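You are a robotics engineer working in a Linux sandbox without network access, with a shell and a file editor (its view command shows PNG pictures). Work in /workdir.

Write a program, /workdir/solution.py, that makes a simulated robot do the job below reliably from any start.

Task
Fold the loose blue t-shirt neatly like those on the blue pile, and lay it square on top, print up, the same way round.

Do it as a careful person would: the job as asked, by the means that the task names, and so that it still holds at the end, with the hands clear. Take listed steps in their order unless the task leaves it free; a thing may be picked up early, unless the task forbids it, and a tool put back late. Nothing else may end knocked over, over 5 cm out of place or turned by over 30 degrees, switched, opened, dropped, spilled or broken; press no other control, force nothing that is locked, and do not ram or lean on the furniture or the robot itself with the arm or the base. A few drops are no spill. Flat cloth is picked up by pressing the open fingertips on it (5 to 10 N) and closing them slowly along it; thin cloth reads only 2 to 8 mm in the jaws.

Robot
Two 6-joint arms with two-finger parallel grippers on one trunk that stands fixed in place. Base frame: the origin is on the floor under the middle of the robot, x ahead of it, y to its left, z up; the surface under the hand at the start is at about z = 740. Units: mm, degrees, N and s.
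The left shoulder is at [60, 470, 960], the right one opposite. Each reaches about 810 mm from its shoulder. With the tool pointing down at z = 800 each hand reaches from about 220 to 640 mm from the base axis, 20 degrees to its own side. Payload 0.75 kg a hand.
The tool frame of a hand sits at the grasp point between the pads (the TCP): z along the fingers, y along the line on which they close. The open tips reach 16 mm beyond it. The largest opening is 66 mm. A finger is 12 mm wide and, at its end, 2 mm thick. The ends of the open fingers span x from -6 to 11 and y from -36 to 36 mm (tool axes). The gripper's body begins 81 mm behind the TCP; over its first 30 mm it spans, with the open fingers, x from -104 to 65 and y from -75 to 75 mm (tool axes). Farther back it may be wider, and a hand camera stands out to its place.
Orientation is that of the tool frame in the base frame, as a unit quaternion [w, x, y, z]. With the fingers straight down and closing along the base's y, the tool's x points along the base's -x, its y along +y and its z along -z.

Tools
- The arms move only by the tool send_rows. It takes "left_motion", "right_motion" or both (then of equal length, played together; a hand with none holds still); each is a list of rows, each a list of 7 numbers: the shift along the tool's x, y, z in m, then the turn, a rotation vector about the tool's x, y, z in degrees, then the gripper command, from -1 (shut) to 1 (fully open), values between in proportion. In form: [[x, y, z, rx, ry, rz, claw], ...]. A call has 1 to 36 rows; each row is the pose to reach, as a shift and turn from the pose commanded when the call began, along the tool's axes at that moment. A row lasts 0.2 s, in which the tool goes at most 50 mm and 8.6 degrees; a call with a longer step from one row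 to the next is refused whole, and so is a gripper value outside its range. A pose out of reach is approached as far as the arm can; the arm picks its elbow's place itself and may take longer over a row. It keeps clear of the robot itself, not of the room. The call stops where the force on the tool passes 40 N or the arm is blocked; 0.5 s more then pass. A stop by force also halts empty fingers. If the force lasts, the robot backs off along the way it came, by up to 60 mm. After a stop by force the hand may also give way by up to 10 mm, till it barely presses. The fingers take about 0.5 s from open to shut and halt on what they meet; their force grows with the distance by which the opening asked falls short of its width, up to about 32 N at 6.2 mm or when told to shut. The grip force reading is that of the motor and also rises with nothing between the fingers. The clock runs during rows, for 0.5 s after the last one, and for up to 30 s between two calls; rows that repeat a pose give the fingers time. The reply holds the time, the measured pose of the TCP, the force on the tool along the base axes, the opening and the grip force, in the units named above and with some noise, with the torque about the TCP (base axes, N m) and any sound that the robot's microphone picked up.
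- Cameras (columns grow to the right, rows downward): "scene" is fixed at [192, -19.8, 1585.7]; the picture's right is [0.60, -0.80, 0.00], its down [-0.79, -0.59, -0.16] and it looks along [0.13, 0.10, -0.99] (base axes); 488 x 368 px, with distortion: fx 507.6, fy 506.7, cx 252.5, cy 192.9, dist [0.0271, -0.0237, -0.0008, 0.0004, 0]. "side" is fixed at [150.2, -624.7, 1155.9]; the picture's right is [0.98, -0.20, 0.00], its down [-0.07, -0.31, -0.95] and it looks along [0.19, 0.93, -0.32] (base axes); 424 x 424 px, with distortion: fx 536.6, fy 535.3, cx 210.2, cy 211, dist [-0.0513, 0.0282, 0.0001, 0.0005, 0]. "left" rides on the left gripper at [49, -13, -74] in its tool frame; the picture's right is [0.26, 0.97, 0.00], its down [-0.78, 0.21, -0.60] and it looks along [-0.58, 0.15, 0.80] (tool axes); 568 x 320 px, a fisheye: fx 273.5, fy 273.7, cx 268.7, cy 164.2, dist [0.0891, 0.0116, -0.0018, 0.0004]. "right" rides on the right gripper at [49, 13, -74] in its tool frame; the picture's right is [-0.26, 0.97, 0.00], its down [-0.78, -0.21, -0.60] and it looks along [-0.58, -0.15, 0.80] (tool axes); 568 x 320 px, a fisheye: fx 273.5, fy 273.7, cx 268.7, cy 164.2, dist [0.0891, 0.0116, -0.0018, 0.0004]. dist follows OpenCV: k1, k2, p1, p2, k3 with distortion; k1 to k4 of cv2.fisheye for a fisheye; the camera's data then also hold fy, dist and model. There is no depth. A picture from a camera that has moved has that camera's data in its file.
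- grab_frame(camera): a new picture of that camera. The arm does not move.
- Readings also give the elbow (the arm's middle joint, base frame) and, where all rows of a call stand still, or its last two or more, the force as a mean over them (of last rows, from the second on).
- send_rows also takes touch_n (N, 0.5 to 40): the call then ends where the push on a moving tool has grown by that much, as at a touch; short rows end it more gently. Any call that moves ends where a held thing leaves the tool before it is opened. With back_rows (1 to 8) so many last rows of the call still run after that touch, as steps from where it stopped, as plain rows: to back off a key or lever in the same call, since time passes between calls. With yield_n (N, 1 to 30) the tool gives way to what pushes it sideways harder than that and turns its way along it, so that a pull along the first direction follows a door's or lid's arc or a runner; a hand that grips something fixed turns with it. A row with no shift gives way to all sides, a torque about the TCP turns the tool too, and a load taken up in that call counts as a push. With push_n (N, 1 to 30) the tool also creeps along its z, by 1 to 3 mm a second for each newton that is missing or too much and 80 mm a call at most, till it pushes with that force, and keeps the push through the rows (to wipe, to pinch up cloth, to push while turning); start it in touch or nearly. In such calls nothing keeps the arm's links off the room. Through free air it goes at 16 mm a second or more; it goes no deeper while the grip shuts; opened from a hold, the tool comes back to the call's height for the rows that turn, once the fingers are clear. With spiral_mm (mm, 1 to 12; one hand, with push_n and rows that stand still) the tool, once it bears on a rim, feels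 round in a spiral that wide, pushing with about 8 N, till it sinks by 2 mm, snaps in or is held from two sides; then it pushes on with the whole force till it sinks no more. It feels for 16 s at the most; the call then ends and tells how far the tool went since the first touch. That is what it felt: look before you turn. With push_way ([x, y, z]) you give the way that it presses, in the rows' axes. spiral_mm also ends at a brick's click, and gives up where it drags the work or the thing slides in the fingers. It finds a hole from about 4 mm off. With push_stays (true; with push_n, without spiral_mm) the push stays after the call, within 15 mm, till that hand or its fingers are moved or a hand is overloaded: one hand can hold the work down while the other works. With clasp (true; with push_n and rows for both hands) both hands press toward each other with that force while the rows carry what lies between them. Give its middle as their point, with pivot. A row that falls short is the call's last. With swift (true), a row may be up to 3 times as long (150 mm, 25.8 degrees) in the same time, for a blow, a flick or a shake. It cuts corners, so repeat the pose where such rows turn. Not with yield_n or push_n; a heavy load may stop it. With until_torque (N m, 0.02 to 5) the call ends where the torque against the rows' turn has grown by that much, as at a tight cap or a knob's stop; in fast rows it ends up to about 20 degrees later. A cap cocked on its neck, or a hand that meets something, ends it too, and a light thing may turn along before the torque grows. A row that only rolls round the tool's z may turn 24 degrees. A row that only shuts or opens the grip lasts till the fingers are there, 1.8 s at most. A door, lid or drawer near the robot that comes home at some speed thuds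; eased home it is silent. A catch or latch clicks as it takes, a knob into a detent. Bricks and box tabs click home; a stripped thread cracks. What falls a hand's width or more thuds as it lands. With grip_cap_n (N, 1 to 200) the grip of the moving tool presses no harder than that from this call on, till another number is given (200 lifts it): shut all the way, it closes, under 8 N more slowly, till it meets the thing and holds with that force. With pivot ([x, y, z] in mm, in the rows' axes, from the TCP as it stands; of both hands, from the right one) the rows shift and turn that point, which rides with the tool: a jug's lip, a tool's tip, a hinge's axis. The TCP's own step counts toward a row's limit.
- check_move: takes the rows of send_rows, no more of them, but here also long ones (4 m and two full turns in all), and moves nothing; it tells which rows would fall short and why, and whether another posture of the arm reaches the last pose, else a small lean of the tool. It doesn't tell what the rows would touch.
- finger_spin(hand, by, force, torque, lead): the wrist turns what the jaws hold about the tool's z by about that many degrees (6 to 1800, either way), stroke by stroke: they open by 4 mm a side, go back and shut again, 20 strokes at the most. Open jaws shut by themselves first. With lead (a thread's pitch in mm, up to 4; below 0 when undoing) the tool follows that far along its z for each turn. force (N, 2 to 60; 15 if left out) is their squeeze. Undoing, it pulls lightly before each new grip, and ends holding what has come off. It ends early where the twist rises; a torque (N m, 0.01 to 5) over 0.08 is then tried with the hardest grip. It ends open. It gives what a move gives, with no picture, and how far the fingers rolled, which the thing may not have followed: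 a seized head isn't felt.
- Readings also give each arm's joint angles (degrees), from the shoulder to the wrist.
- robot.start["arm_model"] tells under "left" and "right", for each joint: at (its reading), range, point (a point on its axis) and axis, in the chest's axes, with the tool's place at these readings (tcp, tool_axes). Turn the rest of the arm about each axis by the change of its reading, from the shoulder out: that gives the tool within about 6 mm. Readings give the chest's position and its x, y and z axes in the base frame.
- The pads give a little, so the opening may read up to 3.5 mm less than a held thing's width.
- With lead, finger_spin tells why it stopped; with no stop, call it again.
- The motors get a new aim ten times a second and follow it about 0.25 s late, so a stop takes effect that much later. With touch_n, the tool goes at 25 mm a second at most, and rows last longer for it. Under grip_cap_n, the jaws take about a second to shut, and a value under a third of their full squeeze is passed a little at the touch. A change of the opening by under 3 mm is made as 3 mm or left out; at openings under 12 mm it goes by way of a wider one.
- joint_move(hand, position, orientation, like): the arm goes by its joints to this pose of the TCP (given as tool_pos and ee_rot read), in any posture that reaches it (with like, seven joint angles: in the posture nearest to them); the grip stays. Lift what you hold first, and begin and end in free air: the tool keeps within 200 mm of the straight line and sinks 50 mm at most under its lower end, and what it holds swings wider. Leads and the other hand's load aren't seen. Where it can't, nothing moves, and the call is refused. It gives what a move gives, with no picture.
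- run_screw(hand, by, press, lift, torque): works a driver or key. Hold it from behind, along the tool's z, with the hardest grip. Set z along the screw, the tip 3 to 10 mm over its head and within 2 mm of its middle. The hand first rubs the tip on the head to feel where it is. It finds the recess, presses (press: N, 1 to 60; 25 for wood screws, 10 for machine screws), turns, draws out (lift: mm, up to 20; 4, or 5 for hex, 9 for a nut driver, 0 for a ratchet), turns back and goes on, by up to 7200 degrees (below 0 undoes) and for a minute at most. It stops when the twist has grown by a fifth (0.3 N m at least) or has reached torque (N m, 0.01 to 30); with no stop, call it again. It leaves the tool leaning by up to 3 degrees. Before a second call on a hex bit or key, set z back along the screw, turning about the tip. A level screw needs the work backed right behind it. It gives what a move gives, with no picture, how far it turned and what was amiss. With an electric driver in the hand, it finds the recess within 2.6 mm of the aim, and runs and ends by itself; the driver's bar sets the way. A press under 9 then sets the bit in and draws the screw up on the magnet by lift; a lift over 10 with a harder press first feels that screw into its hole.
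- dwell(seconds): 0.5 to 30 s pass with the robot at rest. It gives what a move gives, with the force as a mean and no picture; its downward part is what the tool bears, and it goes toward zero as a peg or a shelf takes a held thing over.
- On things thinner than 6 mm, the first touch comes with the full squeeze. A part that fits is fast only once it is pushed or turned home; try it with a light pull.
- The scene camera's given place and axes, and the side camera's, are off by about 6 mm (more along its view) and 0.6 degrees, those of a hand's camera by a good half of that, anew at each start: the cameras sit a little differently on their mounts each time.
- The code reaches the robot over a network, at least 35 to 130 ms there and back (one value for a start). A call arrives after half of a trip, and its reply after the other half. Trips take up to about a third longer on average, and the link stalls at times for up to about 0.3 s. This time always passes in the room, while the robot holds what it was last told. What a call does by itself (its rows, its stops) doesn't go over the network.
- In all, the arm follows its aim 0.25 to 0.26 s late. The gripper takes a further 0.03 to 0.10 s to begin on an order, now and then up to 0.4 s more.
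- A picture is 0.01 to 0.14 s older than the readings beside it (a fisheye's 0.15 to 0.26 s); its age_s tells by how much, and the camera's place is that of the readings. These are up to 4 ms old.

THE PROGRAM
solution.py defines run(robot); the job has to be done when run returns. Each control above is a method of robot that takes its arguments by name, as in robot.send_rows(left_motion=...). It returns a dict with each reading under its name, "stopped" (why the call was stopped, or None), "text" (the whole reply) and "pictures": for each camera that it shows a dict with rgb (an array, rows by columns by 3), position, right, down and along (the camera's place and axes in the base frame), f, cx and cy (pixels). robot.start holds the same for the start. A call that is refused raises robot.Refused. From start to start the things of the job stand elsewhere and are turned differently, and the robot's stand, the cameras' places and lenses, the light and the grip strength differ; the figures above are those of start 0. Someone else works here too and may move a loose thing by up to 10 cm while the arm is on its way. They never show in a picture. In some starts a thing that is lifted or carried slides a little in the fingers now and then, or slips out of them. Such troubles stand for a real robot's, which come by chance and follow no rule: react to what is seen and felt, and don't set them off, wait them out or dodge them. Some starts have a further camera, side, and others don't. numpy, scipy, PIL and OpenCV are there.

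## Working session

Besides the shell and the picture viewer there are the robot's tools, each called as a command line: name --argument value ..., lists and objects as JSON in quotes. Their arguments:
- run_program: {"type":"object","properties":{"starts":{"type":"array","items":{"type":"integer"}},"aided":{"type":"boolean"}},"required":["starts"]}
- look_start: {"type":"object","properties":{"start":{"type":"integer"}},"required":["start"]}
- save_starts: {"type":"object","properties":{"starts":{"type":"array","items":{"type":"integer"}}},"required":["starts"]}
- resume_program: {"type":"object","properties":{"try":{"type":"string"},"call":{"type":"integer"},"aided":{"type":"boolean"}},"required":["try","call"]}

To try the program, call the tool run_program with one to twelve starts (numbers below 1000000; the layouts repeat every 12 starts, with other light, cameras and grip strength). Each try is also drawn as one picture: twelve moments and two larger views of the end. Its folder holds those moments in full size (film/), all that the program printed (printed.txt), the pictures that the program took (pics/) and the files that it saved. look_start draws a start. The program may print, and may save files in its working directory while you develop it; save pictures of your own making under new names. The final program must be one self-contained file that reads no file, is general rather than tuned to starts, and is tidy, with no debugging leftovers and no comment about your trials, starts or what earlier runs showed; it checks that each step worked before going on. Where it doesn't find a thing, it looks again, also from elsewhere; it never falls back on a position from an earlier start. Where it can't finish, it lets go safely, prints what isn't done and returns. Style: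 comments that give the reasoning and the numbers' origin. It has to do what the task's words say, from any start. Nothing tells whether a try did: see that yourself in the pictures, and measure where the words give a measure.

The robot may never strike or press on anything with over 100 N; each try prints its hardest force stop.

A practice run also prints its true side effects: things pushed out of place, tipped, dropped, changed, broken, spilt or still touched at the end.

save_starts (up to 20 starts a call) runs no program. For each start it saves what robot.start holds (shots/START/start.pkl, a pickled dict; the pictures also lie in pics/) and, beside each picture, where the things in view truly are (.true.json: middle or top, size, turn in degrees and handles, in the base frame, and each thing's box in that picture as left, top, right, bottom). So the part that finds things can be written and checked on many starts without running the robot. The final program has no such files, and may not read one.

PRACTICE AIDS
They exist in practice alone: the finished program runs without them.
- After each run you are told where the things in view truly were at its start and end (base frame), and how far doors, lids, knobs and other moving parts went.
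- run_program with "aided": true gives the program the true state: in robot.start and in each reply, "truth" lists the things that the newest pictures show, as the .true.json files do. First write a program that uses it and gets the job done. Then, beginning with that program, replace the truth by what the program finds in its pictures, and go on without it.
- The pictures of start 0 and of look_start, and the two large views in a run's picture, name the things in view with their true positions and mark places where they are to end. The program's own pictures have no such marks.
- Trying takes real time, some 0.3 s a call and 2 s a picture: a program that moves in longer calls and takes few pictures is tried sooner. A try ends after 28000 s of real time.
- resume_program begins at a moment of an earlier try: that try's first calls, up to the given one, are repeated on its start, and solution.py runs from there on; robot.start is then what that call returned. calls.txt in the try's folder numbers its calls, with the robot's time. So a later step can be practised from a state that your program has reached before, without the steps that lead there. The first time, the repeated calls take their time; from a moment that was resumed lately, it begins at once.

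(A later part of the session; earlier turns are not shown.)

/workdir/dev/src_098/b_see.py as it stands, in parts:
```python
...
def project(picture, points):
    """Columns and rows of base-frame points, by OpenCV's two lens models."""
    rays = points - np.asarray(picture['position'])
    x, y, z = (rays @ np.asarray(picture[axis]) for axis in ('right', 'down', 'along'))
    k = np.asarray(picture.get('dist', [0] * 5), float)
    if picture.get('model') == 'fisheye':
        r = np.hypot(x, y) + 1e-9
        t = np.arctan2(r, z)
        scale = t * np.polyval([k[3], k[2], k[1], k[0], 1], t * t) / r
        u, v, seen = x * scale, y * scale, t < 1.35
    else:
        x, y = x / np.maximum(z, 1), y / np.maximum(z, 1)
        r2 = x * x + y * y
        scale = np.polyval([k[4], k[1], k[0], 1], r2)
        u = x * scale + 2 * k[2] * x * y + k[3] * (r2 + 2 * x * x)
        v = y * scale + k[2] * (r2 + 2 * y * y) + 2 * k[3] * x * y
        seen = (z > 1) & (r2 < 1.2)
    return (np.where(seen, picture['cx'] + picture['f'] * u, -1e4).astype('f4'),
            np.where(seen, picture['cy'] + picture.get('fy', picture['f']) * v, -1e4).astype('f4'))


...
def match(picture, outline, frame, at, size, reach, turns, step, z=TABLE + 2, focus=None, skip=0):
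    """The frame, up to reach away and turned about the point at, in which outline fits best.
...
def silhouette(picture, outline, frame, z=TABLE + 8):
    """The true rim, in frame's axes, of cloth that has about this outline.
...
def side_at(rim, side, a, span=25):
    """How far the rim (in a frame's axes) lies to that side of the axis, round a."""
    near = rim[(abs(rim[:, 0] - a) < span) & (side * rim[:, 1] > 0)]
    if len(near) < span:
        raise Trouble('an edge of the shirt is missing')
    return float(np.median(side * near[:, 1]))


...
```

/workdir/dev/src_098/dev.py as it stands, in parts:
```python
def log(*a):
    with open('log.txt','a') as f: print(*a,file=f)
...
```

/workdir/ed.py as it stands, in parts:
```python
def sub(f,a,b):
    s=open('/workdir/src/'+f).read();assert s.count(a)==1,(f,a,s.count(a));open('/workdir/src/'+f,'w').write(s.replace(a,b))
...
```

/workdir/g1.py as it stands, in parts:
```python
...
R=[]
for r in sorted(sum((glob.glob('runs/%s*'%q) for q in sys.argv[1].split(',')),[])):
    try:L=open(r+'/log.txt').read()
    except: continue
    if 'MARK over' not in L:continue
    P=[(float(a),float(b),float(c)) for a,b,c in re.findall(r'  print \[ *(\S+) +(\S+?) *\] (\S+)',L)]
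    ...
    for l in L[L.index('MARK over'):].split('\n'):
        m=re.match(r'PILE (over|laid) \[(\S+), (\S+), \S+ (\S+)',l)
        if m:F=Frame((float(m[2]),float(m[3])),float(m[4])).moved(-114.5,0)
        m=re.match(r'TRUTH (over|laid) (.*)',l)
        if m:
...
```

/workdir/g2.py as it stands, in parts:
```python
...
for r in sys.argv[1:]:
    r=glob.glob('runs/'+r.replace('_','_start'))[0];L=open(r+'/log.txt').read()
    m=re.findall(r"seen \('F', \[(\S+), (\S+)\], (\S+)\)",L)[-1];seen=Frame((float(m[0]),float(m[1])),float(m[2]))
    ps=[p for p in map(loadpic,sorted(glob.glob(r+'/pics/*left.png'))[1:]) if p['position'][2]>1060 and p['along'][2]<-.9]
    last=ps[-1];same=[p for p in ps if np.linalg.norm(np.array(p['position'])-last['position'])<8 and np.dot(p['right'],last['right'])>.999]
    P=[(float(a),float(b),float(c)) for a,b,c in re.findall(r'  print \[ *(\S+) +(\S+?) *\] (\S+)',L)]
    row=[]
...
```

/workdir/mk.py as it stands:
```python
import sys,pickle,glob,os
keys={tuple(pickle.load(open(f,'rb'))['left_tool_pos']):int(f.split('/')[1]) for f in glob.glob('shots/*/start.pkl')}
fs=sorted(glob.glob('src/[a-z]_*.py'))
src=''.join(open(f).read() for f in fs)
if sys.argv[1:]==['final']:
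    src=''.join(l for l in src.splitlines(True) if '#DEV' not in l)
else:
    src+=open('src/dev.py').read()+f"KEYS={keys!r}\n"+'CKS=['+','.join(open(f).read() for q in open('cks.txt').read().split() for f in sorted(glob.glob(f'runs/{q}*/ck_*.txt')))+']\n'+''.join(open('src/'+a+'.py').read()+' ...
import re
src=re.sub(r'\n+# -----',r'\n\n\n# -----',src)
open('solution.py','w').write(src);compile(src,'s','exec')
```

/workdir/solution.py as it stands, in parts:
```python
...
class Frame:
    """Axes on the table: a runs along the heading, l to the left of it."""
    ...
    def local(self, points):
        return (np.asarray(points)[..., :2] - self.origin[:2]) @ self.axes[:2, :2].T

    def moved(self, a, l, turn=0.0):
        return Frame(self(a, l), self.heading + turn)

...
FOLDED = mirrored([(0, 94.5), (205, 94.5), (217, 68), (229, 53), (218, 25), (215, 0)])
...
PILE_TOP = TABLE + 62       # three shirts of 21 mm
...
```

View /workdir/m1.png

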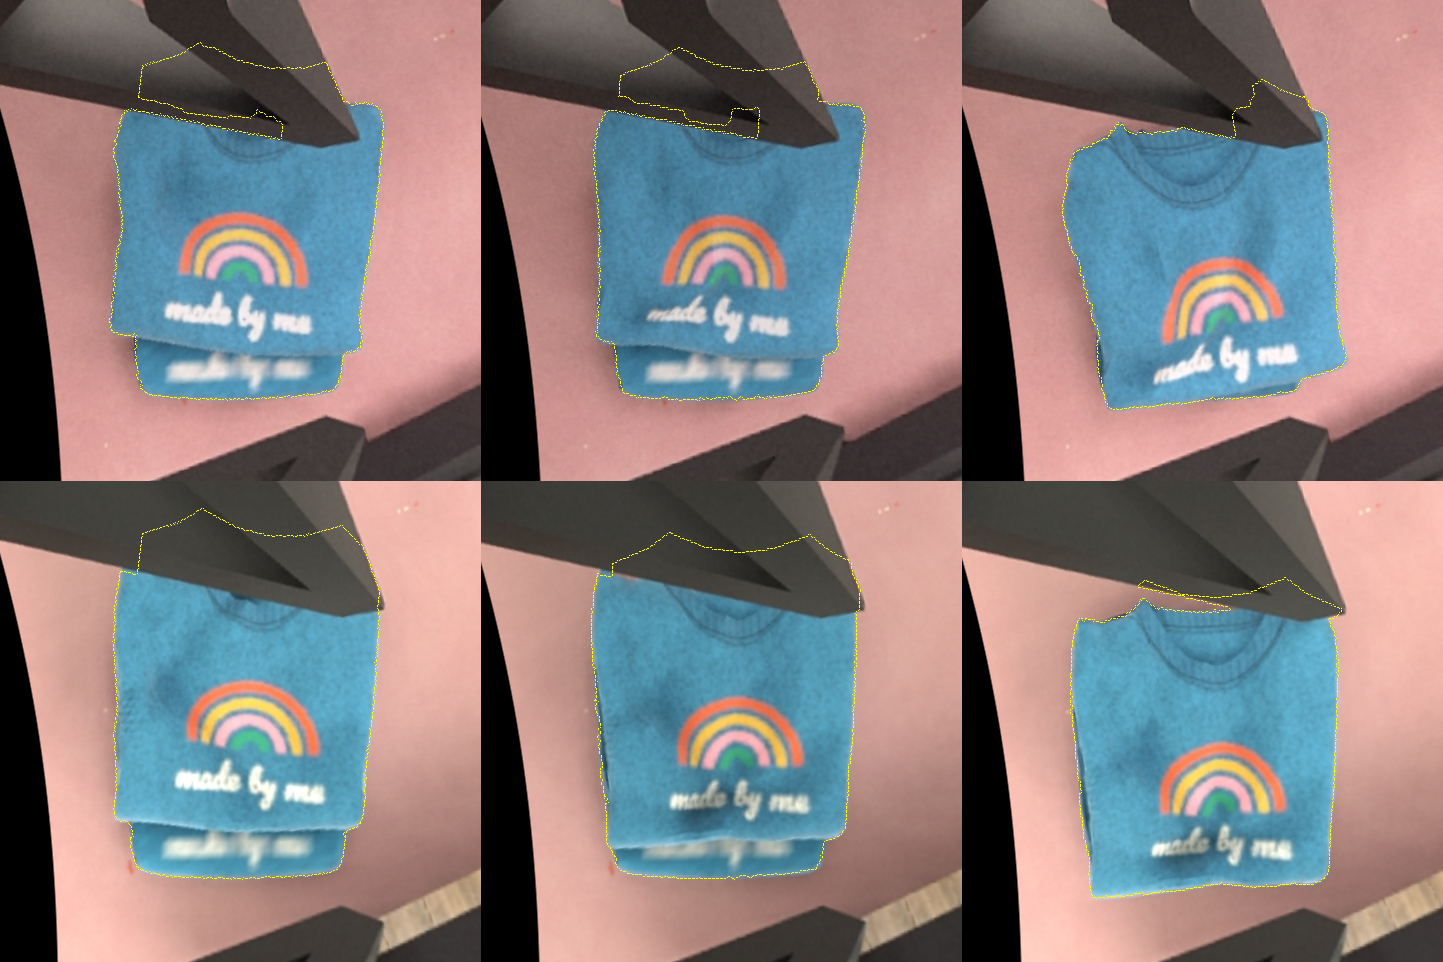

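```bash
cd /workdir; grep -n "side_at\|centred(" src/*.py; cat src/d_fold.py
```

```text
src/b_see.py:178:def side_at(rim, side, a, span=25):
src/b_see.py:186:def centred(frame, rim, stations):
src/b_see.py:188:    near, far = [(side_at(rim, 1, a) - side_at(rim, -1, a)) / 2 for a in stations]
src/d_fold.py:122:    first = np.array([side_at(rim, side, a) for a in (40, 200, 360)])
src/d_fold.py:134:        frame = centred(frame, rim, (70, 360)).moved(near_end(rim), 0)
src/d_fold.py:137:        'w', [round(side_at(rim, 1, a) + side_at(rim, -1, a)) for a in (35, 120, 220, 300, 380)], 'off', round(off_station(frame, 0), 1))  #DEV
src/d_fold.py:164:        goal, width = dragged(frame, (35, 80 * side), pull, 125), side_at(rim, side, 35)
src/d_fold.py:203:            swung.append(side * (np.median(edge) - side_at(rim, side, 45) - 3))
src/e_lay.py:79:        frame = centred(frame, rim, (45, 165)).moved(near_end(rim), 0)
src/e_lay.py:132:    corner = Spot('left', rim, frame, (0, side_at(rim, 1, 30)), 0, 44, 26, z=TABLE + 18, thick=30, roll=4)
src/e_lay.py:134:    grip = Spot('left', rim, corner.frame, (BALANCE, side_at(rim, 1, BALANCE)), 0, 66, 56,
src/e_lay.py:188:        lies = centred(lies, rim, stations)

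# ----------------------------------------------------------------- folding

# Half the width at the hem and at the shoulder. The shirts on the pile are 189 mm wide; towing fans the
# halves out by a few millimetres, and the sleeves make the shoulder end spread again after the fold.
HALF_WIDTHS = np.array([88, 81])
SHOULDER_AT = 424       # from the hem to where a side fold meets the shoulder
SHIFTED = 120           # how far to search, since someone may move the shirt by 100 mm
LEAD = 12               # the tow onto the pile shifts the upper half on the lower, so it is laid this far to the left
# The way of the shoulder corners in the half fold, as distance from the hem and height. A higher arc
# lets the sleeves swing out, and a lower one drags the lower half along. It ends 50 mm short.
HALF_FOLD = np.array([(400, 12), (398, 60), (390, 105), (340, 114), (200, 110), (139, 105),
                      (114, 92), (96, 60), (86, 30)], float)
# Cloth grips cloth better than the table, so the upper half is lifted off the lower before it is moved on.
# Each step is a share of the move, a give toward the fold that keeps the cloth slack, and a height.
HOP = [(0, 8, 30), (0, 20, 62), (0.5, 22, 68), (1, 24, 62), (1, 8, 30), (1, 0, 0)]


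def hand_on(side):
    return 'left' if side > 0 else 'right'


def dragged(frame, held, pull, spread, middle=240):
    """Where cloth gets to when its point held is pulled along: a plate with even friction.

    The middle of its weight lies so far along its axis, and the weight a mean of spread from there.
    """
    for _ in range(6):
        arm, step = frame(*held) - frame(middle, 0), pull / 6
        turn = np.degrees(np.cross(arm, step)[2] / (spread ** 2 + arm @ arm))
        frame = Frame(frame(*held) + step, frame.heading + turn).moved(-held[0], -held[1])
    return frame


def drag(arms, hand, pull, turn):
    tip, rot, _ = arms.goal[hand]
    arms.play({hand: [pose(hand, tip + pull * u, Rot.from_euler('z', turn * u, degrees=True) * rot)
                      for u in np.linspace(0, 1, 3 + int(np.linalg.norm(pull) / 15))]})


def mirror(point, line):
    """Where point gets to by a fold along the line through two points."""
    across = unit(bearing(line[1] - line[0]) + 90)[:2]
    return point - 2 * across * (across @ (point - line[0]))


def side_fold(widths, side):
    return np.c_[(0, SHOULDER_AT), side * widths]


def fold_side(arms, frame, outline, side, widths, centre):
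    """Turns one side over the back by its cuff; the rest of that side follows like a page.

    widths are those to be left at the hem and at the shoulder. With centre, the shirt is first
    pulled by that cuff to the middle between the arms.
    """
    hand = hand_on(side)
    # Across the cuff, one finger 11 mm off the cloth and one 23 mm on it. More stays curled up.
    cuff = Spot(hand, SHIRT, frame, (315, 237.5 * side), 28 * side, 34, 23)
    pinch(arms, [cuff])
    unmoved(arms, outline, frame, 14)
    held, offset = cuff.got + 17 * cuff.inward, cuff.frame.origin - frame.origin
    arms.play({hand: [pose(hand, cuff.frame(*cuff.got, CLOTH + cuff.rise + 10), cuff.rot)]})
    pull = np.array([0, -frame(SHOULDER_AT, 0)[1] / 1.1, 0])    # the shirt turns a little as it comes
    if centre and side * pull[1] > 15:
        log('pull', pull.round())  #DEV
        goal = dragged(frame, held, pull, 155)
        drag(arms, hand, pull, goal.heading - frame.heading)
        frame = locate(arms.picture('scene'), outline, goal, 60)
        truth('pulled')  #DEV

    # The cloth needs 14 mm to turn up into the jaws, and the fold is laid 13 mm wide. An arc only 32 mm high,
    # ending 7 mm toward the collar, keeps the side taut, so that the fold rolls right down to the hem.
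    # The cuff is let go 18 mm up, clear of the layers under it, and the second one a sleeve's thickness higher.
    start, begun = arms.goal[hand][0], bearing(arms.goal[hand][1].apply([-1, 0, 0]))
    end = mirror(held, side_fold(widths, side)) + (7, (14 + 13) * side)
    end = frame(*end, CLOTH + cuff.rise + 18 + 4 * centre) + offset
    arms.play({hand: [pose(hand, start + (end - start) * (1 - np.cos(u * np.pi)) / 2 + [0, 0, 32 * np.sin(u * np.pi)],
                           posture(begun + (frame.heading - 28 * side - begun) * u))
                      for u in np.linspace(0, 1, 17)]})

    # A fold can be drawn in but not pushed out. That is why it is laid wide, and now drawn in by sight.
    for tries in range(3):
        show(arms, 'end', [hand])  #DEV
        picture = arms.picture('scene')
        frame = locate(picture, outline, frame, 30, skip=side)
        truth('hold%d' % centre)  #DEV
        a, width = edge_beyond(picture, frame.moved(0, 0, 90 * side), (50, 220), -side * np.arange(20, 400))
        lies = line_through(-side * a, width, (0, SHOULDER_AT), widths)
        pull = mirror(held, side_fold(np.minimum(lies, widths), side)) - mirror(held, side_fold(lies, side))
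        log('  lies', lies.round(), 'wish', np.round(widths), 'pull', pull.round(), [(int(-side * a[i]), int(width[i])) for i in range(0, len(a), 50)])  #DEV
        if (lies - widths).max() < 6 or tries == 2:
            break
        drag(arms, hand, pull @ frame.axes[:2] * min(1, 25 / np.linalg.norm(pull)), 0)
    let_go(arms, [hand], 34)
    arms.park([hand])
    # The hands' errors are their own, so the mean of both cuffs' offsets is that of the scene camera.
    learnt = offset / 2 if centre else offset
    arms.scene_error += learnt
    return frame.shifted(learnt), lies


def one_side_folded(side, widths):
    """The outline with that side folded in, to these widths from the hem to the shoulder."""
    return np.r_[np.c_[np.linspace(0, SHOULDER_AT, len(widths)), widths], SHIRT[5:]] * [1, side]


def fold_first_side(arms):
    # The search spans all the table on which both hands can work.
    frame, _ = find(arms, SHIRT, Frame((220, 0), 0), 200, 48)
    # A hand reaches across the shirt only if it lies toward that hand's side.
    side = 1 if frame(330, 0)[1] > 0 else -1
    return side, *fold_side(arms, frame, SHIRT, side, HALF_WIDTHS, False)


def fold_second_side(arms, side, frame, lies):
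    """Folds the side opposite to this one, so far that the two together leave the right width."""
    outline = one_side_folded(side, lies)
    frame, picture = find(arms, outline, frame, SHIFTED)
    frame = locate(picture, SHIRT, frame, 9, 2, skip=side)
    rim = silhouette(picture, outline, frame)
    first = np.array([side_at(rim, side, a) for a in (40, 200, 360)])
    log('first', first.round())  #DEV
    truth('first')  #DEV
    widths = np.clip(2 * HALF_WIDTHS - first[[0, 2]], HALF_WIDTHS - (5, 2), HALF_WIDTHS + 4)
    return fold_side(arms, frame, one_side_folded(side, first), -side, widths, True)[0]


def find_strip(arms, frame):
    """The frame of the shirt with both sides folded (origin at the middle of the hem), and its rim."""
    frame, picture = find(arms, STRIP, frame, SHIFTED, z=TABLE + 8)
    for _ in range(2):
        rim = silhouette(picture, STRIP, frame)
        frame = centred(frame, rim, (70, 360)).moved(near_end(rim), 0)
    rim = silhouette(picture, STRIP, frame)
    log('strip', frame.origin[:2].round(), round(frame.heading, 1), 'len', rim[:, 0].max().round(),  #DEV
        'w', [round(side_at(rim, 1, a) + side_at(rim, -1, a)) for a in (35, 120, 220, 300, 380)], 'off', round(off_station(frame, 0), 1))  #DEV
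    return frame, rim


def off_station(frame, spare, margin=0):
    """By how many millimetres the strip misses the place where both hands can fold it in half.

    Leaning as far as it may, a hand reaches 712 mm from its shoulder, of which 24 are kept for
    its error. At the hem it must keep off the base plate.
    """
    far = max(np.linalg.norm((frame(410, 80 * SIDE[h]) - SHOULDER[h])[:2]) for h in HANDS) - 688 + margin
    near = 175 - min(frame(0, l)[0] for l in (-80, 80))
    return np.linalg.norm(np.maximum([far + spare, near + spare, 3 * (abs(frame.heading) - 9) + spare], 0))


def draw_back(arms, frame, margin):
    """Pulls the strip by a corner of the hem until its far end is in reach. Pushed cloth would buckle."""
    frame, rim = find_strip(arms, frame)
    truth('second')  #DEV
    for _ in range(3):
        if off_station(frame, 0, margin) < 2:
            break
        # Of the pulls that lead away from the cloth, the shortest that leaves 9 mm to spare.
        plans = [(side, length * unit(frame.heading + side * slant)) for side in (1, -1)
                 for length in range(10, 130, 5) for slant in range(90, 201, 10)]
        side, pull = min(plans, key=lambda plan: 0.1 * np.linalg.norm(plan[1])
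                         + off_station(dragged(frame, (35, 80 * plan[0]), plan[1], 125), 9, margin))
        goal, width = dragged(frame, (35, 80 * side), pull, 125), side_at(rim, side, 35)
        if off_station(goal, 0, margin) > off_station(frame, 0, margin) - 2:
            break
        log('pull', side, pull.round(), 'to', goal.origin.round(), round(goal.heading))  #DEV
        corner = Spot(hand_on(side), rim, frame, (35, width * side), -180 * side, 36, 24,
                      z=TABLE + 6, least=16, roll=2, straight=True)
        pinch(arms, [corner], within=9)
        arms.play({corner.hand: [pose(corner.hand, corner.frame(*corner.got, CLOTH + corner.rise + 10), corner.rot)]})
        drag(arms, corner.hand, pull, goal.heading - frame.heading)
        let_go(arms, [corner.hand], 36)
        arms.park([corner.hand])
        frame, rim = find_strip(arms, goal)
    truth('drawn')  #DEV
    return frame, rim


def upper_half(arms, frame):
    """The frame of the fold, and how far each held corner has still to go toward the hem."""
    picture = arms.picture('scene')
    truth('land')  #DEV
    # The round fold stands out most 15 mm up. The rainbow before it has colours like the table's.
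    l, ends = edge_beyond(picture, frame, (150, 320), np.arange(-75, 76), TABLE + 15, last=True)
    l, ends = l[ends > ends.max(initial=0) - 25], ends[ends > ends.max(initial=0) - 25]
    ends = line_through(l, ends, (40, -40), np.full(2, np.median(ends) if len(l) else 240))
    fold = frame.moved(ends.mean(), 0, 180)
    # The hem gets hidden, so the rainbow tells the upper half's length.
    mark = rainbow(picture, fold, TABLE + 28, [0]).origin[0]
    log('  fold', ends.round(1), len(l), 'hem', round(mark))  #DEV
    # At 63 mm from the fold, the shoulders just cover the hem. The fold rolls half as far as the corners go.
    return fold, np.clip(2 * (63 - mark + ends - ends.mean()), 0, 70)


def misalignment(arms, frame, rim):
    """How far the held corners lie to the left of the hem, which may have swung aside."""
    picture, swung = arms.picture('scene'), []
    for side in (1, -1):
        # An arm may hide a side. Next to the lifted half, the hem's end spreads by 3 mm a side.
        _, edge = edge_beyond(picture, frame.moved(0, 0, 90 * side), (45, 150), -side * np.arange(32, 70))
        if len(edge) > 5:
            swung.append(side * (np.median(edge) - side_at(rim, side, 45) - 3))
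    log('  swung', np.round(swung), 'tips', np.round([frame.local(arms.tip(h))[1] for h in HANDS]))  #DEV
    swing = np.clip(swung, -20, 20).mean() if swung else 0
    return np.mean([frame.local(arms.tip(h))[1] for h in HANDS]) - swing


def take_corners(arms, frame):
    """Pinches both shoulder corners. If that fails they may lie farther out than they look, and are drawn nearer."""
    for margin in (4, 18, 30):
        frame, rim = draw_back(arms, frame, margin)
        # Along each corner's diagonal, and deep enough to take the folded-in shoulder too: four layers in all.
        corners = [Spot(hand_on(side), rim, frame, rim[np.argmax(rim @ unit(45 * side)[:2])], -45 * side, 44, 32,
                        top=CLOTH + 4, z=TABLE + 7) for side in (1, -1)]
        log('corners', [s.edge.round() for s in corners])  #DEV
        try:
            # The thick corner curls up round a pressing finger, which blurs the look taken in touch.
            pinch(arms, corners, within=13, thinnest=1.8)
            return frame, rim, corners
        except Trouble:
            log('TROUBLE', __import__('sys').exc_info()[1])  #DEV
            arms.clear()
    raise Trouble('the shoulder corners could not be taken')


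def carry_corner(frame, corner, lead):
    """The poses in which a hand carries its shoulder corner over toward the hem, and by lead to the left."""
    side, path = SIDE[corner.hand], []
    lengths = np.r_[0, np.cumsum(np.linalg.norm(np.diff(HALF_FOLD, axis=0), axis=1))]
    begin, end = HALF_FOLD[[0, -1], 0]
    taken = corner.frame(*corner.got, corner.top + corner.rise - CLOTH)
    # Each corner lands 9 mm farther in than it was, and flies 6 more inside, so that the shoulders stay slack.
    landing = frame(begin + end - corner.got[0], corner.got[1] + lead - 9 * side)
    for length in np.linspace(0, lengths[-1], 24):
        a, up = (np.interp(length, lengths, column) for column in HALF_FOLD.T)
        u = (begin - a) / (begin - end)
        tip = (1 - u) * taken + u * landing + [0, -6 * side * np.sin(u * np.pi), CLOTH + up]
        # Each hand turns as its corner does, and lands leaning inward, which keeps the two apart.
        k = min(u / 0.8, 1)
        tilt = tilt_of(corner.rot) * (1 - k) + 34 * k + 8 * np.sin(k * np.pi)
        path.append(pose(corner.hand, tip, posture(frame.heading + corner.azimuth * (1 - k) - 128 * side * k, tilt)))
    return path


def fold_in_half(arms, frame):
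    """Lays the collar end over the hem, by both shoulder corners, which brings the print up."""
    frame, rim, corners = take_corners(arms, frame)
    unmoved(arms, STRIP, frame, 32, TABLE + 8)
    # The hands' cameras found the corners a little aside; over half of that error is the same at the hem.
    lead = LEAD + 0.6 * np.mean([frame.local(corner.frame.origin)[1] for corner in corners])
    arms.play({corner.hand: carry_corner(frame, corner, lead) for corner in corners})

    # The strip slides as its end is lifted, so the corners land short and then go on by sight.
    aside = np.clip(misalignment(arms, frame, rim) - lead, -20, 20)
    log('  aside', np.round([aside, lead]))  #DEV
    for tries in range(3):
        show(arms, 'land')  #DEV
        fold, ahead = upper_half(arms, frame)
        if tries == 2 or (tries and ahead.max() < 14):
            break
        arms.play({h: [pose(h, *arms.nudge(h, np.array([give - u * by, -u * aside, up]) @ frame.axes))
                       for u, give, up in HOP] for h, by in zip(HANDS, ahead)})
        aside = 0
    let_go(arms, HANDS, 34, away={h: 22 * unit(frame.heading + 135 * SIDE[h]) for h in HANDS})
    # Up and outward first, so that the hands pass neither over the shirt nor by each other as they turn back.
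    arms.play({h: [pose(h, frame(120, SIDE[h] * 170, CLOTH + 170), posture(frame.heading - 110 * SIDE[h], 36), 34)]
               for h in HANDS})
    arms.park()
    return fold
```

```bash
cd /workdir; cp solution.py dev/sol_100.py; cat > /tmp/e.py <<'E'
from ed import *
sub('b_see.py','''    return float(np.median(side * near[:, 1]))
''','''    # Only the outermost point of each row counts: a finger that mirrors the table cuts notches into the rim.
    return float(np.median([(side * near[near[:, 0] == row, 1]).max() for row in np.unique(near[:, 0])]))
''')
E
PYTHONPATH=. python /tmp/e.py; python mk.py final; cat > g3.py <<'E'
import glob,cv2,numpy as np,sys,re,ast
from geo import *
A={};exec(open('dev/sol_100.py').read(),A)
exec(open('solution.py').read())
R=[]
for r in sorted(sum((glob.glob('runs/%s*'%q) for q in sys.argv[1].split(',')),[])):
    try:L=open(r+'/log.txt').read()
    except: continue
    if 'MARK over' not in L:continue
    m=re.findall(r"seen \('F', \[(\S+), (\S+)\], (\S+)\)",L)[-1];seen=Frame((float(m[0]),float(m[1])),float(m[2]))
    ps=[p for p in map(loadpic,sorted(glob.glob(r+'/pics/*left.png'))[-16:]) if p['position'][2]>1060 and p['along'][2]<-.9]
    last=ps[-1];same=[p for p in ps if np.linalg.norm(np.array(p['position'])-last['position'])<8 and np.dot(p['right'],last['right'])>.999]
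    P=[(float(a),float(b),float(c)) for a,b,c in re.findall(r'  print \[ *(\S+) +(\S+?) *\] (\S+)',L)]
    T=[]
    for l in L[L.index('MARK over'):].split('\n'):
        m=re.match(r'PILE (over|laid) \[(\S+), (\S+), \S+ (\S+)',l)
        if m:F=Frame((float(m[2]),float(m[3])),float(m[4])).moved(-114.5,0)
        m=re.match(r'TRUTH (over|laid) (.*)',l)
        if m:
            t=ast.literal_eval(m[2]);c=F.local(np.array(t['corners'],float));c=c[np.lexsort((c[:,1]>0,c[:,0]>c[:,0].mean()))]
            n,f=(c[0]+c[1])/2,(c[2]+c[3])/2
            T.append((n[0],n[1],np.degrees(np.arctan2(f[1]-n[1],f[0]-n[0]))))
    for p,q,t in zip(same[-len(P):],P,T):
        o=[]
        for cen in (A['centred'],centred):
            lies=Frame(q[:2],q[2]);st=45,np.clip(190-q[0],110,165)
            for _ in range(2):
                lies=cen(lies,silhouette(p,FOLDED,seen.moved(*lies.origin[:2],lies.heading),PILE_TOP+10),st)
            o+=[lies.origin[1]-2-t[1],lies.heading-t[2]]
        R.append(o)
        if abs(o[1]-o[3])>1.2:print(r,q,np.round(o,1))
R=np.array(R);print(len(R),R.mean(0).round(1),R.std(0).round(1),abs(R).max(0).round(1))
E
time python g3.py 096,097,099,100
```

```text
runs/096_start189 (57.0, -7.0, 3.0) [ 4.3  0.8  7.2 -1.9]
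runs/096_start189 (35.0, -11.0, 3.0) [ 0.8  2.3  5.  -1.2]
runs/100_start229 (40.0, 4.0, -7.0) [  8.8 -13.1  -4.    2.4]
runs/100_start229 (37.0, -5.0, -4.0) [  9.1 -13.3  -5.3   3. ]
145 [-0.9 -0.9 -1.  -0.8] [4.3 2.3 4.3 1.8] [12.8 13.3 12.8  9.2]
real	1m17.713s
user	1m12.202s
sys	0m6.408s
```

```bash
cd /workdir; cp dev/src_098/c_grip.py src/c_grip.py; cat > /tmp/e.py <<'E'
from ed import *
sub('d_fold.py','LEAD = 12 ','LEAD = 10 ')
E
PYTHONPATH=. python /tmp/e.py; python mk.py final; cp solution.py dev/solution_101.py; rm -rf dev/src_101; cp -r src dev/src_101; awk 'length>120' solution.py; python -m pyflakes solution.py 2>&1 | head; grep -n "DEV\|log(\|truth\|open(" solution.py; wc -l solution.py; sed -n 1,330p solution.py
```

```text
python3.13: No module named pyflakes
1163 solution.py
"""Folds the loose t-shirt like those on the pile, and lays it square on top of them.

The shirt lies face down with its hem toward the robot. Each side is turned in by its cuff, and
both hands lay the collar end over the hem, which brings the print up. Only the left hand reaches
the pile, and a folded shirt falls open if one hand lifts it. So that hand tows it: first round on
the table, to head like the pile, then up onto the pile, and last square with the pile's edges.

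Cloth is only ever pulled, since it buckles when pushed. Lengths are in mm, angles in degrees.
"""
import re

import cv2
import numpy as np
from scipy import ndimage
from scipy.spatial.transform import Rotation as Rot

HANDS = ('left', 'right')
SIDE = {'left': 1, 'right': -1}
TABLE = 740.0           # its height in the base frame
CLOTH = TABLE + 4       # top of the flat shirt: two layers of 2 mm


class Trouble(Exception):
    """A step did not work; the text says which."""


# ---------------------------------------------------------------- geometry

def unit(angle):
    return np.array([np.cos(np.radians(angle)), np.sin(np.radians(angle)), 0.0])


def bearing(v):
    return float(np.degrees(np.arctan2(v[1], v[0])))


class Frame:
    """Axes on the table: a runs along the heading, l to the left of it."""

    def __init__(self, origin, heading):
        self.origin = np.array([origin[0], origin[1], 0.0])
        self.heading = float(heading)
        self.axes = np.array([unit(heading), unit(heading + 90), [0, 0, 1]])

    def __call__(self, a, l, z=0.0):
        return self.origin + np.stack(np.broadcast_arrays(a, l, z), -1) @ self.axes

    def local(self, points):
        return (np.asarray(points)[..., :2] - self.origin[:2]) @ self.axes[:2, :2].T

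    def moved(self, a, l, turn=0.0):
        return Frame(self(a, l), self.heading + turn)

    def shifted(self, by):
        return Frame(self.origin[:2] + by[:2], self.heading)


# -------------------------------------------------------------------- arms

SHOULDER = {h: np.array([60.0, 470.0 * SIDE[h], 960.0]) for h in HANDS}
TIP = np.array([2.0, 0.0, 16.0])    # middle of the fingertips, tool axes
CAMERA = np.array([49.0, -13.0, -74.0]) - TIP       # the left hand's camera, from there
# Corners of the gripper's body, camera and fingers, tool axes.
HULL = np.array([(x, y, -81) for x in (-37, 25) for y in (-73, 73)]
                + [(61, y, z) for y in (-25, 25) for z in (-62, -86)] + [(-104, y, -81) for y in (-20, 20)]
                + [(x, y, -55) for x in (-25, 25) for y in (-37, 37)]
                + [(0, y, 16) for y in (-20, 20)], float)
SHORTFALL = re.compile(r'(left|right) hand out of reach.*?row (\d+).*?short by ([\d.]+) mm and ([\d.]+)')


def posture(azimuth, tilt=0.0):
    """Fingers down, leaning by tilt toward azimuth and closing level across it."""
    return Rot.from_euler('ZY', [azimuth, 180 - tilt], degrees=True)


def tilt_of(rot):
    return np.degrees(np.arccos(np.clip(-rot.apply([0, 0, 1])[2], -1, 1)))


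def in_reach(hand, tip, rot, spare=0.0):
    """The wrist lies 216 mm behind the tips, on two links of 303 mm.

    The shoulder joint ends with the upper arm 9 degrees above level; 2 more are kept.
    """
    wrist = tip - rot.apply([2, 0, 216]) - SHOULDER[hand]
    far = np.linalg.norm(wrist) + spare
    return far <= 594 and np.degrees(np.arccos(far / 606) + np.arcsin(wrist[2] / far)) >= 11


def reached(hand, tip, rot, spare):
    """The pose nearest to this one that is in reach: it leans out first, then falls short.

    At 48 degrees the hand's camera comes down to the level of the tips.
    """
    out = bearing(tip - SHOULDER[hand])
    while not in_reach(hand, tip, rot, spare if tilt_of(rot) < 40 else 0):
        if tilt_of(rot) < 48:
            rot = Rot.from_rotvec(unit(out - 90) * np.radians(0.5)) * rot
        else:
            tip = tip - unit(out)
    return tip, rot


def level_posture(hand, tip, azimuth, least=0, spare=6):
    """Posture in which both fingertips meet the table at tip, or None if there is none."""
    for tilt in range(least, 43, 2):
        if in_reach(hand, np.r_[tip[:2], TABLE - 10], posture(azimuth, tilt), spare):
            return posture(azimuth, tilt)
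    return None


def base_gap(hand, tip, rot):
    """Room between the hand and the robot's base plate (x < 175, z < 830) or the round foot under its shoulder."""
    points = tip + rot.apply(HULL - TIP)
    foot = np.linalg.norm(np.c_[points[:, :2] - SHOULDER[hand][:2], (points[:, 2] - 865).clip(0)], axis=1) - 95
    return np.minimum(np.maximum(points[:, 0] - 175, points[:, 2] - 830), foot).min()


def pose(hand, tip, rot, opening=0, spare=0):
    """The nearest pose that is in reach and keeps the 13 mm from the base that the robot asks for."""
    for _ in range(3):
        while base_gap(hand, tip, rot) < 13:
            tip = tip + [1, 0, 0]
        tip, rot = reached(hand, tip, rot, spare)
    return tip, rot, opening


def claw(opening):
    return -1.0 if opening <= 0 else min(1.0, opening / 33 - 1)


class Arms:
    """Moves the fingertips through absolute poses: (place, rotation, opening in mm)."""

    def __init__(self, robot):
        self.robot = robot
        self.last = robot.start
        self.goal = {h: (self.tip(h), self.rot(h), 66) for h in HANDS}
        self.scene_error = np.zeros(3)      # where the hands find things, less where the scene camera shows them

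    def rot(self, hand):
        w, x, y, z = self.last[hand + '_ee_rot']
        return Rot.from_quat([x, y, z, w])

    def tip(self, hand):
        return np.array(self.last[hand + '_tool_pos']) + self.rot(hand).apply(TIP)

    def lag(self, hand):
        """How far the soft arm rests from its command."""
        return self.tip(hand) - self.goal[hand][0]

    def width(self, hand):
        return self.last[hand + '_gripper_width']

    def press(self, hand):
        return self.last[hand + '_contact_force'][2]

    def picture(self, camera):
        reply = self.robot.grab_frame(camera=camera)
        picture = reply['pictures'][camera]
        return dict(picture, position=picture['position'] + self.scene_error) if camera == 'scene' else picture

    def nudge(self, hand, by=(0, 0, 0), opening=None):
        tip, rot, old = self.goal[hand]
        return tip + by, rot, old if opening is None else opening

    def play(self, paths, **options):
        """Runs the hands' lists of poses together, cut into rows of lawful length."""
        count = max(len(path) for path in paths.values())
        rows, at = {h: [] for h in paths}, {h: self.goal[h] for h in paths}
        for i in range(count):
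            to = {h: path[min(i, len(path) - 1)] for h, path in paths.items()}
            turns = {h: (to[h][1] * at[h][1].inv()).as_rotvec() for h in paths}
            # A row may go 50 mm and 8.6 degrees. In a turn the TCP goes up to 3 mm farther than the tips.
            parts = 1 + int(max(max(np.linalg.norm(to[h][0] - at[h][0]) / 46,
                                    np.degrees(np.linalg.norm(turns[h])) / 8.4) for h in paths))
            for h in paths:
                rows[h] += [(at[h][0] + (to[h][0] - at[h][0]) * u, Rot.from_rotvec(turns[h] * u) * at[h][1], to[h][2])
                            for u in np.arange(1, parts + 1) / parts]
            at = to
        done = self.send({h: rows[h][:36] for h in paths}, options)
        if any(rows[h][done:] for h in paths):
            self.play({h: rows[h][done:] for h in paths}, **options)

    def send(self, rows, options):
        """One call. Gives how many rows were run, since a row that falls short is a call's last."""
        motions = {}
        for h, poses in rows.items():
            tip0, rot0, _ = self.goal[h]
            back, tcp0 = rot0.inv(), tip0 - rot0.apply(TIP)
            motions[h + '_motion'] = [[*(back.apply(tip - rot.apply(TIP) - tcp0) / 1000).tolist(),
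                                       *(back * rot).as_rotvec(degrees=True).tolist(), claw(opening)]
                                      for tip, rot, opening in poses]
        self.last = self.robot.send_rows(**motions, **options)
        short = SHORTFALL.findall(self.last['text'])
        done = min([int(row) for _, row, _, _ in short] + [len(poses) for poses in rows.values()])
        for h, poses in rows.items():
            self.goal[h] = poses[done - 1]
        # Rows count from the pose commanded. After a shortfall or a stop, that is about where the hand is.
        for h, _, millimetres, degrees in short:
            tip, rot, opening = self.goal[h]
            self.goal[h] = (self.tip(h) if float(millimetres) > 5 else tip,
                            self.rot(h) if float(degrees) > 1 else rot, opening)
        if self.last['stopped']:
            for h in rows:
                self.rebase(h)
            raise Trouble('a move was stopped: ' + self.last['stopped'])
        return done

    def rebase(self, hand):
        self.goal[hand] = self.tip(hand), self.rot(hand), self.goal[hand][2]

    def park(self, hands=HANDS):
        """High up and aside, where the hands hide nothing of the shirt from the scene camera."""
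        self.play({h: [(np.array([300.0, 540.0 * SIDE[h], 995.0]), posture(-50 * SIDE[h]), self.goal[h][2])]
                   for h in hands})
        # Here a hand rests within 9 mm and 2 degrees of its command. More is left over from a stop.
        for h in hands:
            if np.linalg.norm(self.lag(h)) > 10 or (self.rot(h) * self.goal[h][1].inv()).magnitude() > np.radians(2.5):
                self.rebase(h)

    def clear(self):
        """Lets go of everything, lifts the hands straight off the cloth and parks them."""
        low = [h for h in HANDS if self.tip(h)[2] < 900]
        if low:
            let_go(self, low, 44)
        self.park()


def let_go(arms, hands, opening, lift=90, away=None):
    """Opens and lifts the hands. One that presses is eased first, or its opening fingers would snag.

    The finger on the cloth would push up a ridge as it opens, so a hand that has laid cloth down
    moves away from it meanwhile, by the vector given: a little more than that finger's stroke.
    """
    # Each step is a share of the way away, a height and an opening.
    if away:
        steps = [(0, 0, 16), (0.3, 0, 16), (0.6, 0, (16 + opening) / 2), (0.9, 4, opening)]
    else:
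        steps, away = [(0, 0, opening)], dict.fromkeys(hands, 0)
    steps = [(0, 0, None), *steps, (1, 20, opening), (1, lift, opening)]
    ease = {h: np.clip(arms.lag(h)[2] - 5, 0, 15) for h in hands}
    arms.play({h: [pose(h, *arms.nudge(h, u * away[h] + np.array([0, 0, ease[h] + up]), width))
                   for u, up, width in steps] for h in hands})


# ------------------------------------------------------------------ seeing

def mirrored(half):
    return np.array(half + [(a, -l) for a, l in half[::-1]], float)


# Outline of the flat shirt from the middle of its hem, as the cameras measure it: hem corner,
# armpit, the cuff's two ends, shoulder, collar, neck.
SHIRT = mirrored([(0, 166.5), (262, 166), (250, 203), (344, 253), (405, 138), (436, 68), (448, 53),
                  (437, 25), (434, 0)])
# The same with both sides folded in: hem corner, shoulder corner, collar, neck.
STRIP = mirrored([(0, 87), (420, 89), (423, 78), (439, 56), (429, 25), (428, 0)])


def project(picture, points):
    """Columns and rows of base-frame points, by OpenCV's two lens models."""
    rays = points - np.asarray(picture['position'])
    x, y, z = (rays @ np.asarray(picture[axis]) for axis in ('right', 'down', 'along'))
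    k = np.asarray(picture.get('dist', [0] * 5), float)
    if picture.get('model') == 'fisheye':
        r = np.hypot(x, y) + 1e-9
        t = np.arctan2(r, z)
        scale = t * np.polyval([k[3], k[2], k[1], k[0], 1], t * t) / r
        u, v, seen = x * scale, y * scale, t < 1.35
    else:
        x, y = x / np.maximum(z, 1), y / np.maximum(z, 1)
        r2 = x * x + y * y
        scale = np.polyval([k[4], k[1], k[0], 1], r2)
        u = x * scale + 2 * k[2] * x * y + k[3] * (r2 + 2 * x * x)
        v = y * scale + k[2] * (r2 + 2 * y * y) + 2 * k[3] * x * y
        seen = (z > 1) & (r2 < 1.2)
    return (np.where(seen, picture['cx'] + picture['f'] * u, -1e4).astype('f4'),
            np.where(seen, picture['cy'] + picture.get('fy', picture['f']) * v, -1e4).astype('f4'))


def colours(picture):
    """Red, green and blue, and the warmth: red against green, which changes little with light and shadow."""
    red, green, blue = np.moveaxis(cv2.GaussianBlur(np.ascontiguousarray(picture['rgb'], 'f4'), (0, 0), 0.9), 2, 0)
    return red, green, blue, (red - green) / (red + green + 10)


def evidence(picture):
    """+1 for blue cloth with its print, -1 for the table, 0 for the grey robot, which may hide either."""
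    red, green, blue, warmth = colours(picture)
    # The cloth's warmth is about -0.3, the robot's 0 and the table's 0.1.
    cloth = ndimage.binary_opening(warmth < -0.11, np.ones((3, 3)))
    # The white lettering counts too, also where it runs over an edge. Its strokes are this wide.
    stroke = 12 if picture.get('model') == 'fisheye' else 4
    letters = (warmth < 0.02) & (green > 130) & (red > 120) & ndimage.binary_dilation(cloth, iterations=stroke)
    # The fingers mirror the table, but with less than half of its pink.
    pink = np.percentile(warmth, 85).clip(0.06, 0.16)
    table = np.maximum(np.clip(4 * warmth / pink - 1.8, 0, 1), green > 170)
    # The rainbow's red and yellow are much deeper than that pink.
    paint = (red > green + 10) & ((red > 1.8 * green + 10) | (green > 1.35 * blue + 10))
    table[ndimage.binary_dilation(paint, iterations=stroke // 3)] = 0
    return np.where(ndimage.binary_fill_holes(cloth | letters), 1, -table).astype('f4')


def plan_view(picture, image, frame, z, size, step):
    """image as it lies on the level z, within size of the frame's origin; rows run along a."""
    ticks = np.arange(-size, size + step / 2, step)
    a, l = np.meshgrid(ticks, ticks, indexing='ij')
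    return cv2.remap(image, *project(picture, frame(a, l, z)), cv2.INTER_LINEAR), a, l


def drawn(corners, cells):
    """The polygon with these corners (row, column) as a square image."""
    sixteenths = np.round(corners[:, ::-1] * 16).astype('i4')
    return cv2.fillPoly(np.zeros((cells, cells), 'u1'), [sixteenths], 1, cv2.LINE_8, 4)


def match(picture, outline, frame, at, size, reach, turns, step, z=TABLE + 2, focus=None, skip=0):
    """The frame, up to reach away and turned about the point at, in which outline fits best.

    Also gives the share of the evidence that agrees (1 is all). With focus, what lies within
    that distance of at counts most. skip names a side (1 is the left) that is left out.
    """
    size, reach = round(size / step) * step, round(reach / step) * step
    middle = frame.moved(*at)
    seen, a, l = plan_view(picture, evidence(picture), middle, z, size, step)
    if focus:
        seen *= np.exp(-(a * a + l * l) / (2 * focus ** 2)).astype('f4')
    seen[skip * (l + at[1]) > 60] = 0
    # Without both cloth and table in view there is no edge to go by.
```

```bash
cd /workdir; sed -n '/^def draw_square/,$p' solution.py; cat tr.py; tail -13 tr.txt; cat e3.py
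```

```text
def draw_square(arms, pile, view, seen, mark):
    """Draws the shirt back until it lies square on the pile."""
    lies = persist(arms, on_pile, view, seen, mark)
    pile = persist(arms, sight_end, pile)
    for _ in range(4):
        if lies.origin[0] < 16:     # with less of the pile bare, the outer finger has nothing to stand on
            break
        try:
            draw_fold(arms, pile, lies)
        except Trouble:
            arms.clear()
        lies = persist(arms, on_pile, view, seen, mark)
    # Its edges are to lie within 25 mm of the pile's.
    if np.abs(lies(*FOLDED.T)[:, :2] - FOLDED).max() > 25:
        raise Trouble('the shirt does not lie square on the pile')


# ----------------------------------------------------------------- the job

def persist(arms, step, *known):
    """Each step begins by looking, and checks what it sees. So after trouble it can let go and begin again."""
    for tries in range(3):
        try:
            return step(arms, *known)
        except Trouble:
            if tries == 2:
                raise
            arms.clear()


def run(robot):
    arms = Arms(robot)
    undone = 'folded and laid on the pile'
    try:
        arms.park()
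        side, frame, lies = persist(arms, fold_first_side)
        frame = persist(arms, fold_second_side, side, frame, lies)
        frame = persist(arms, fold_in_half, frame)
        frame, mark = persist(arms, find_mark, frame)
        undone = 'laid on the pile'
        pile = persist(arms, find_pile)
        frame = persist(arms, turn_round, frame, pile)
        pile, view, seen = persist(arms, tow_onto, frame, pile)
        undone = 'laid square with the pile'
        draw_square(arms, pile, view, seen, mark)
    except (Trouble, robot.Refused) as trouble:
        print(f'The shirt is not {undone}: {trouble}')
    try:
        arms.clear()
    except (Trouble, robot.Refused) as trouble:
        print(f'The hands are not parked: {trouble}')
# start: shirt middle, hem corner x2, neck, top pile shirt (x,y,turned) or None, second (x,y,turned)
import numpy as np,sys
exec(open('src/a_base.py').read())
D={}
for l in open('tr.txt'):
    v=l.split()
    if v and v[0].startswith(sys.argv[1]):D[v[0]]=list(map(float,v[1:]))
for k,v in D.items():
    F=Frame(v[8:10],v[10]+90).moved(-114.5,0)
    m,h1,h2,n=[F.local(np.array(v[i:i+2])) for i in (0,2,4,6)]
    print(k,'middle',(m-(114.5,0)).round(),'hem',h1.round(),h2.round(),'hem mid l',round((h1[1]+h2[1])/2),'neck',n.round())
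098_204 358 423 450 497 452 364 462 426 363 419 -88
098_205 366 543 475 570 420 436 472 506 373 535 -116
098_206 393 503 489 508 447 410 496 464 400 499 -115
098_207 369 507 476 535 430 395 466 461 377 504 -114
098_208 331 472 438 511 393 369 432 429 342 467 -106
098_209 377 398 468 448 461 326 485 408 396 393 -90
098_210 393 490 462 568 500 456 487 529 399 495 -70
098_211 369 412 442 500 476 349 480 436 377 409 -80
098_212 406 386 461 487 522 352 501 433 409 385 -68
098_213 376 440 458 520 481 375 484 460 389 442 -79
098_214 358 408 417 505 467 373 459 441 383 413 -69
098_215 336 494 395 580 455 455 432 546 344 497 -64
100_229 375 533 477 556 442 432 477 504 373 536 -116
# unaided runs: bare pile view and last top view, rectified about the pile as the program's own gauge finds it; outline of the pile's nominal size drawn in
import glob,cv2,numpy as np,sys
from geo import *
exec(open('solution.py').read())
ims=[]
for r in sorted(glob.glob(f'runs/{sys.argv[1]}*'),key=lambda r:int(r.split('start')[1])):
    ps=[p for p in map(loadpic,sorted(glob.glob(r+'/pics/*left.png'))[1:]) if p['position'][2]>1060 and p['along'][2]<-.9]
    last=ps[-1];same=[p for p in ps if np.linalg.norm(np.array(p['position'])-last['position'])<8 and np.dot(p['right'],last['right'])>.999]
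    t=[l.split() for l in open('tr.txt') if l.startswith(r[5:9]+r.split('start')[1]+' ')][0];F=Frame(np.array(t[9:11],float),float(t[11])+90).moved(-114.5,0)
    for bare in same[:-1][::-1][::-1]:
        try:G=locate(bare,PILE,F,60,z=PILE_RIM)
        except Trouble:continue
        for _ in range(2):
            rim=silhouette(bare,PILE,G,PILE_RIM);G=centred(G,rim,(45,165)).moved(near_end(rim),0)
        break
    rim=silhouette(last,FOLDED,G,PILE_TOP+10);v=rim[rim[:,0]<215]
    print(r[5:],'near',near_end(rim).round(),'left',[round(side_at(rim,1,a,15)) for a in (30,100,170)],v[:,1].max().round(),'right',[round(side_at(rim,-1,a,15)) for a in (30,100,170)],-v[:,1].min().round(),'width',np.ptp(v[:,1]).round())
    im=np.ascontiguousarray(plan_view(last,np.ascontiguousarray(last['rgb'][:,:,::-1]),G.moved(115,0),PILE_TOP+10,160,1)[0][::-1,::-1])
    P=np.array([(160-l,160-(a-115)) for a,l in PILE]).round().astype('i4');cv2.polylines(im,[P],True,(0,255,255),1)
    cv2.putText(im,r.split('start')[1],(3,14),0,0.45,(0,255,255),1);ims.append(im)
c=4
while len(ims)%c:ims.append(ims[0]*0)
cv2.imwrite('m.png',np.vstack([np.hstack(ims[i:i+c]) for i in range(0,len(ims),c)]))
```

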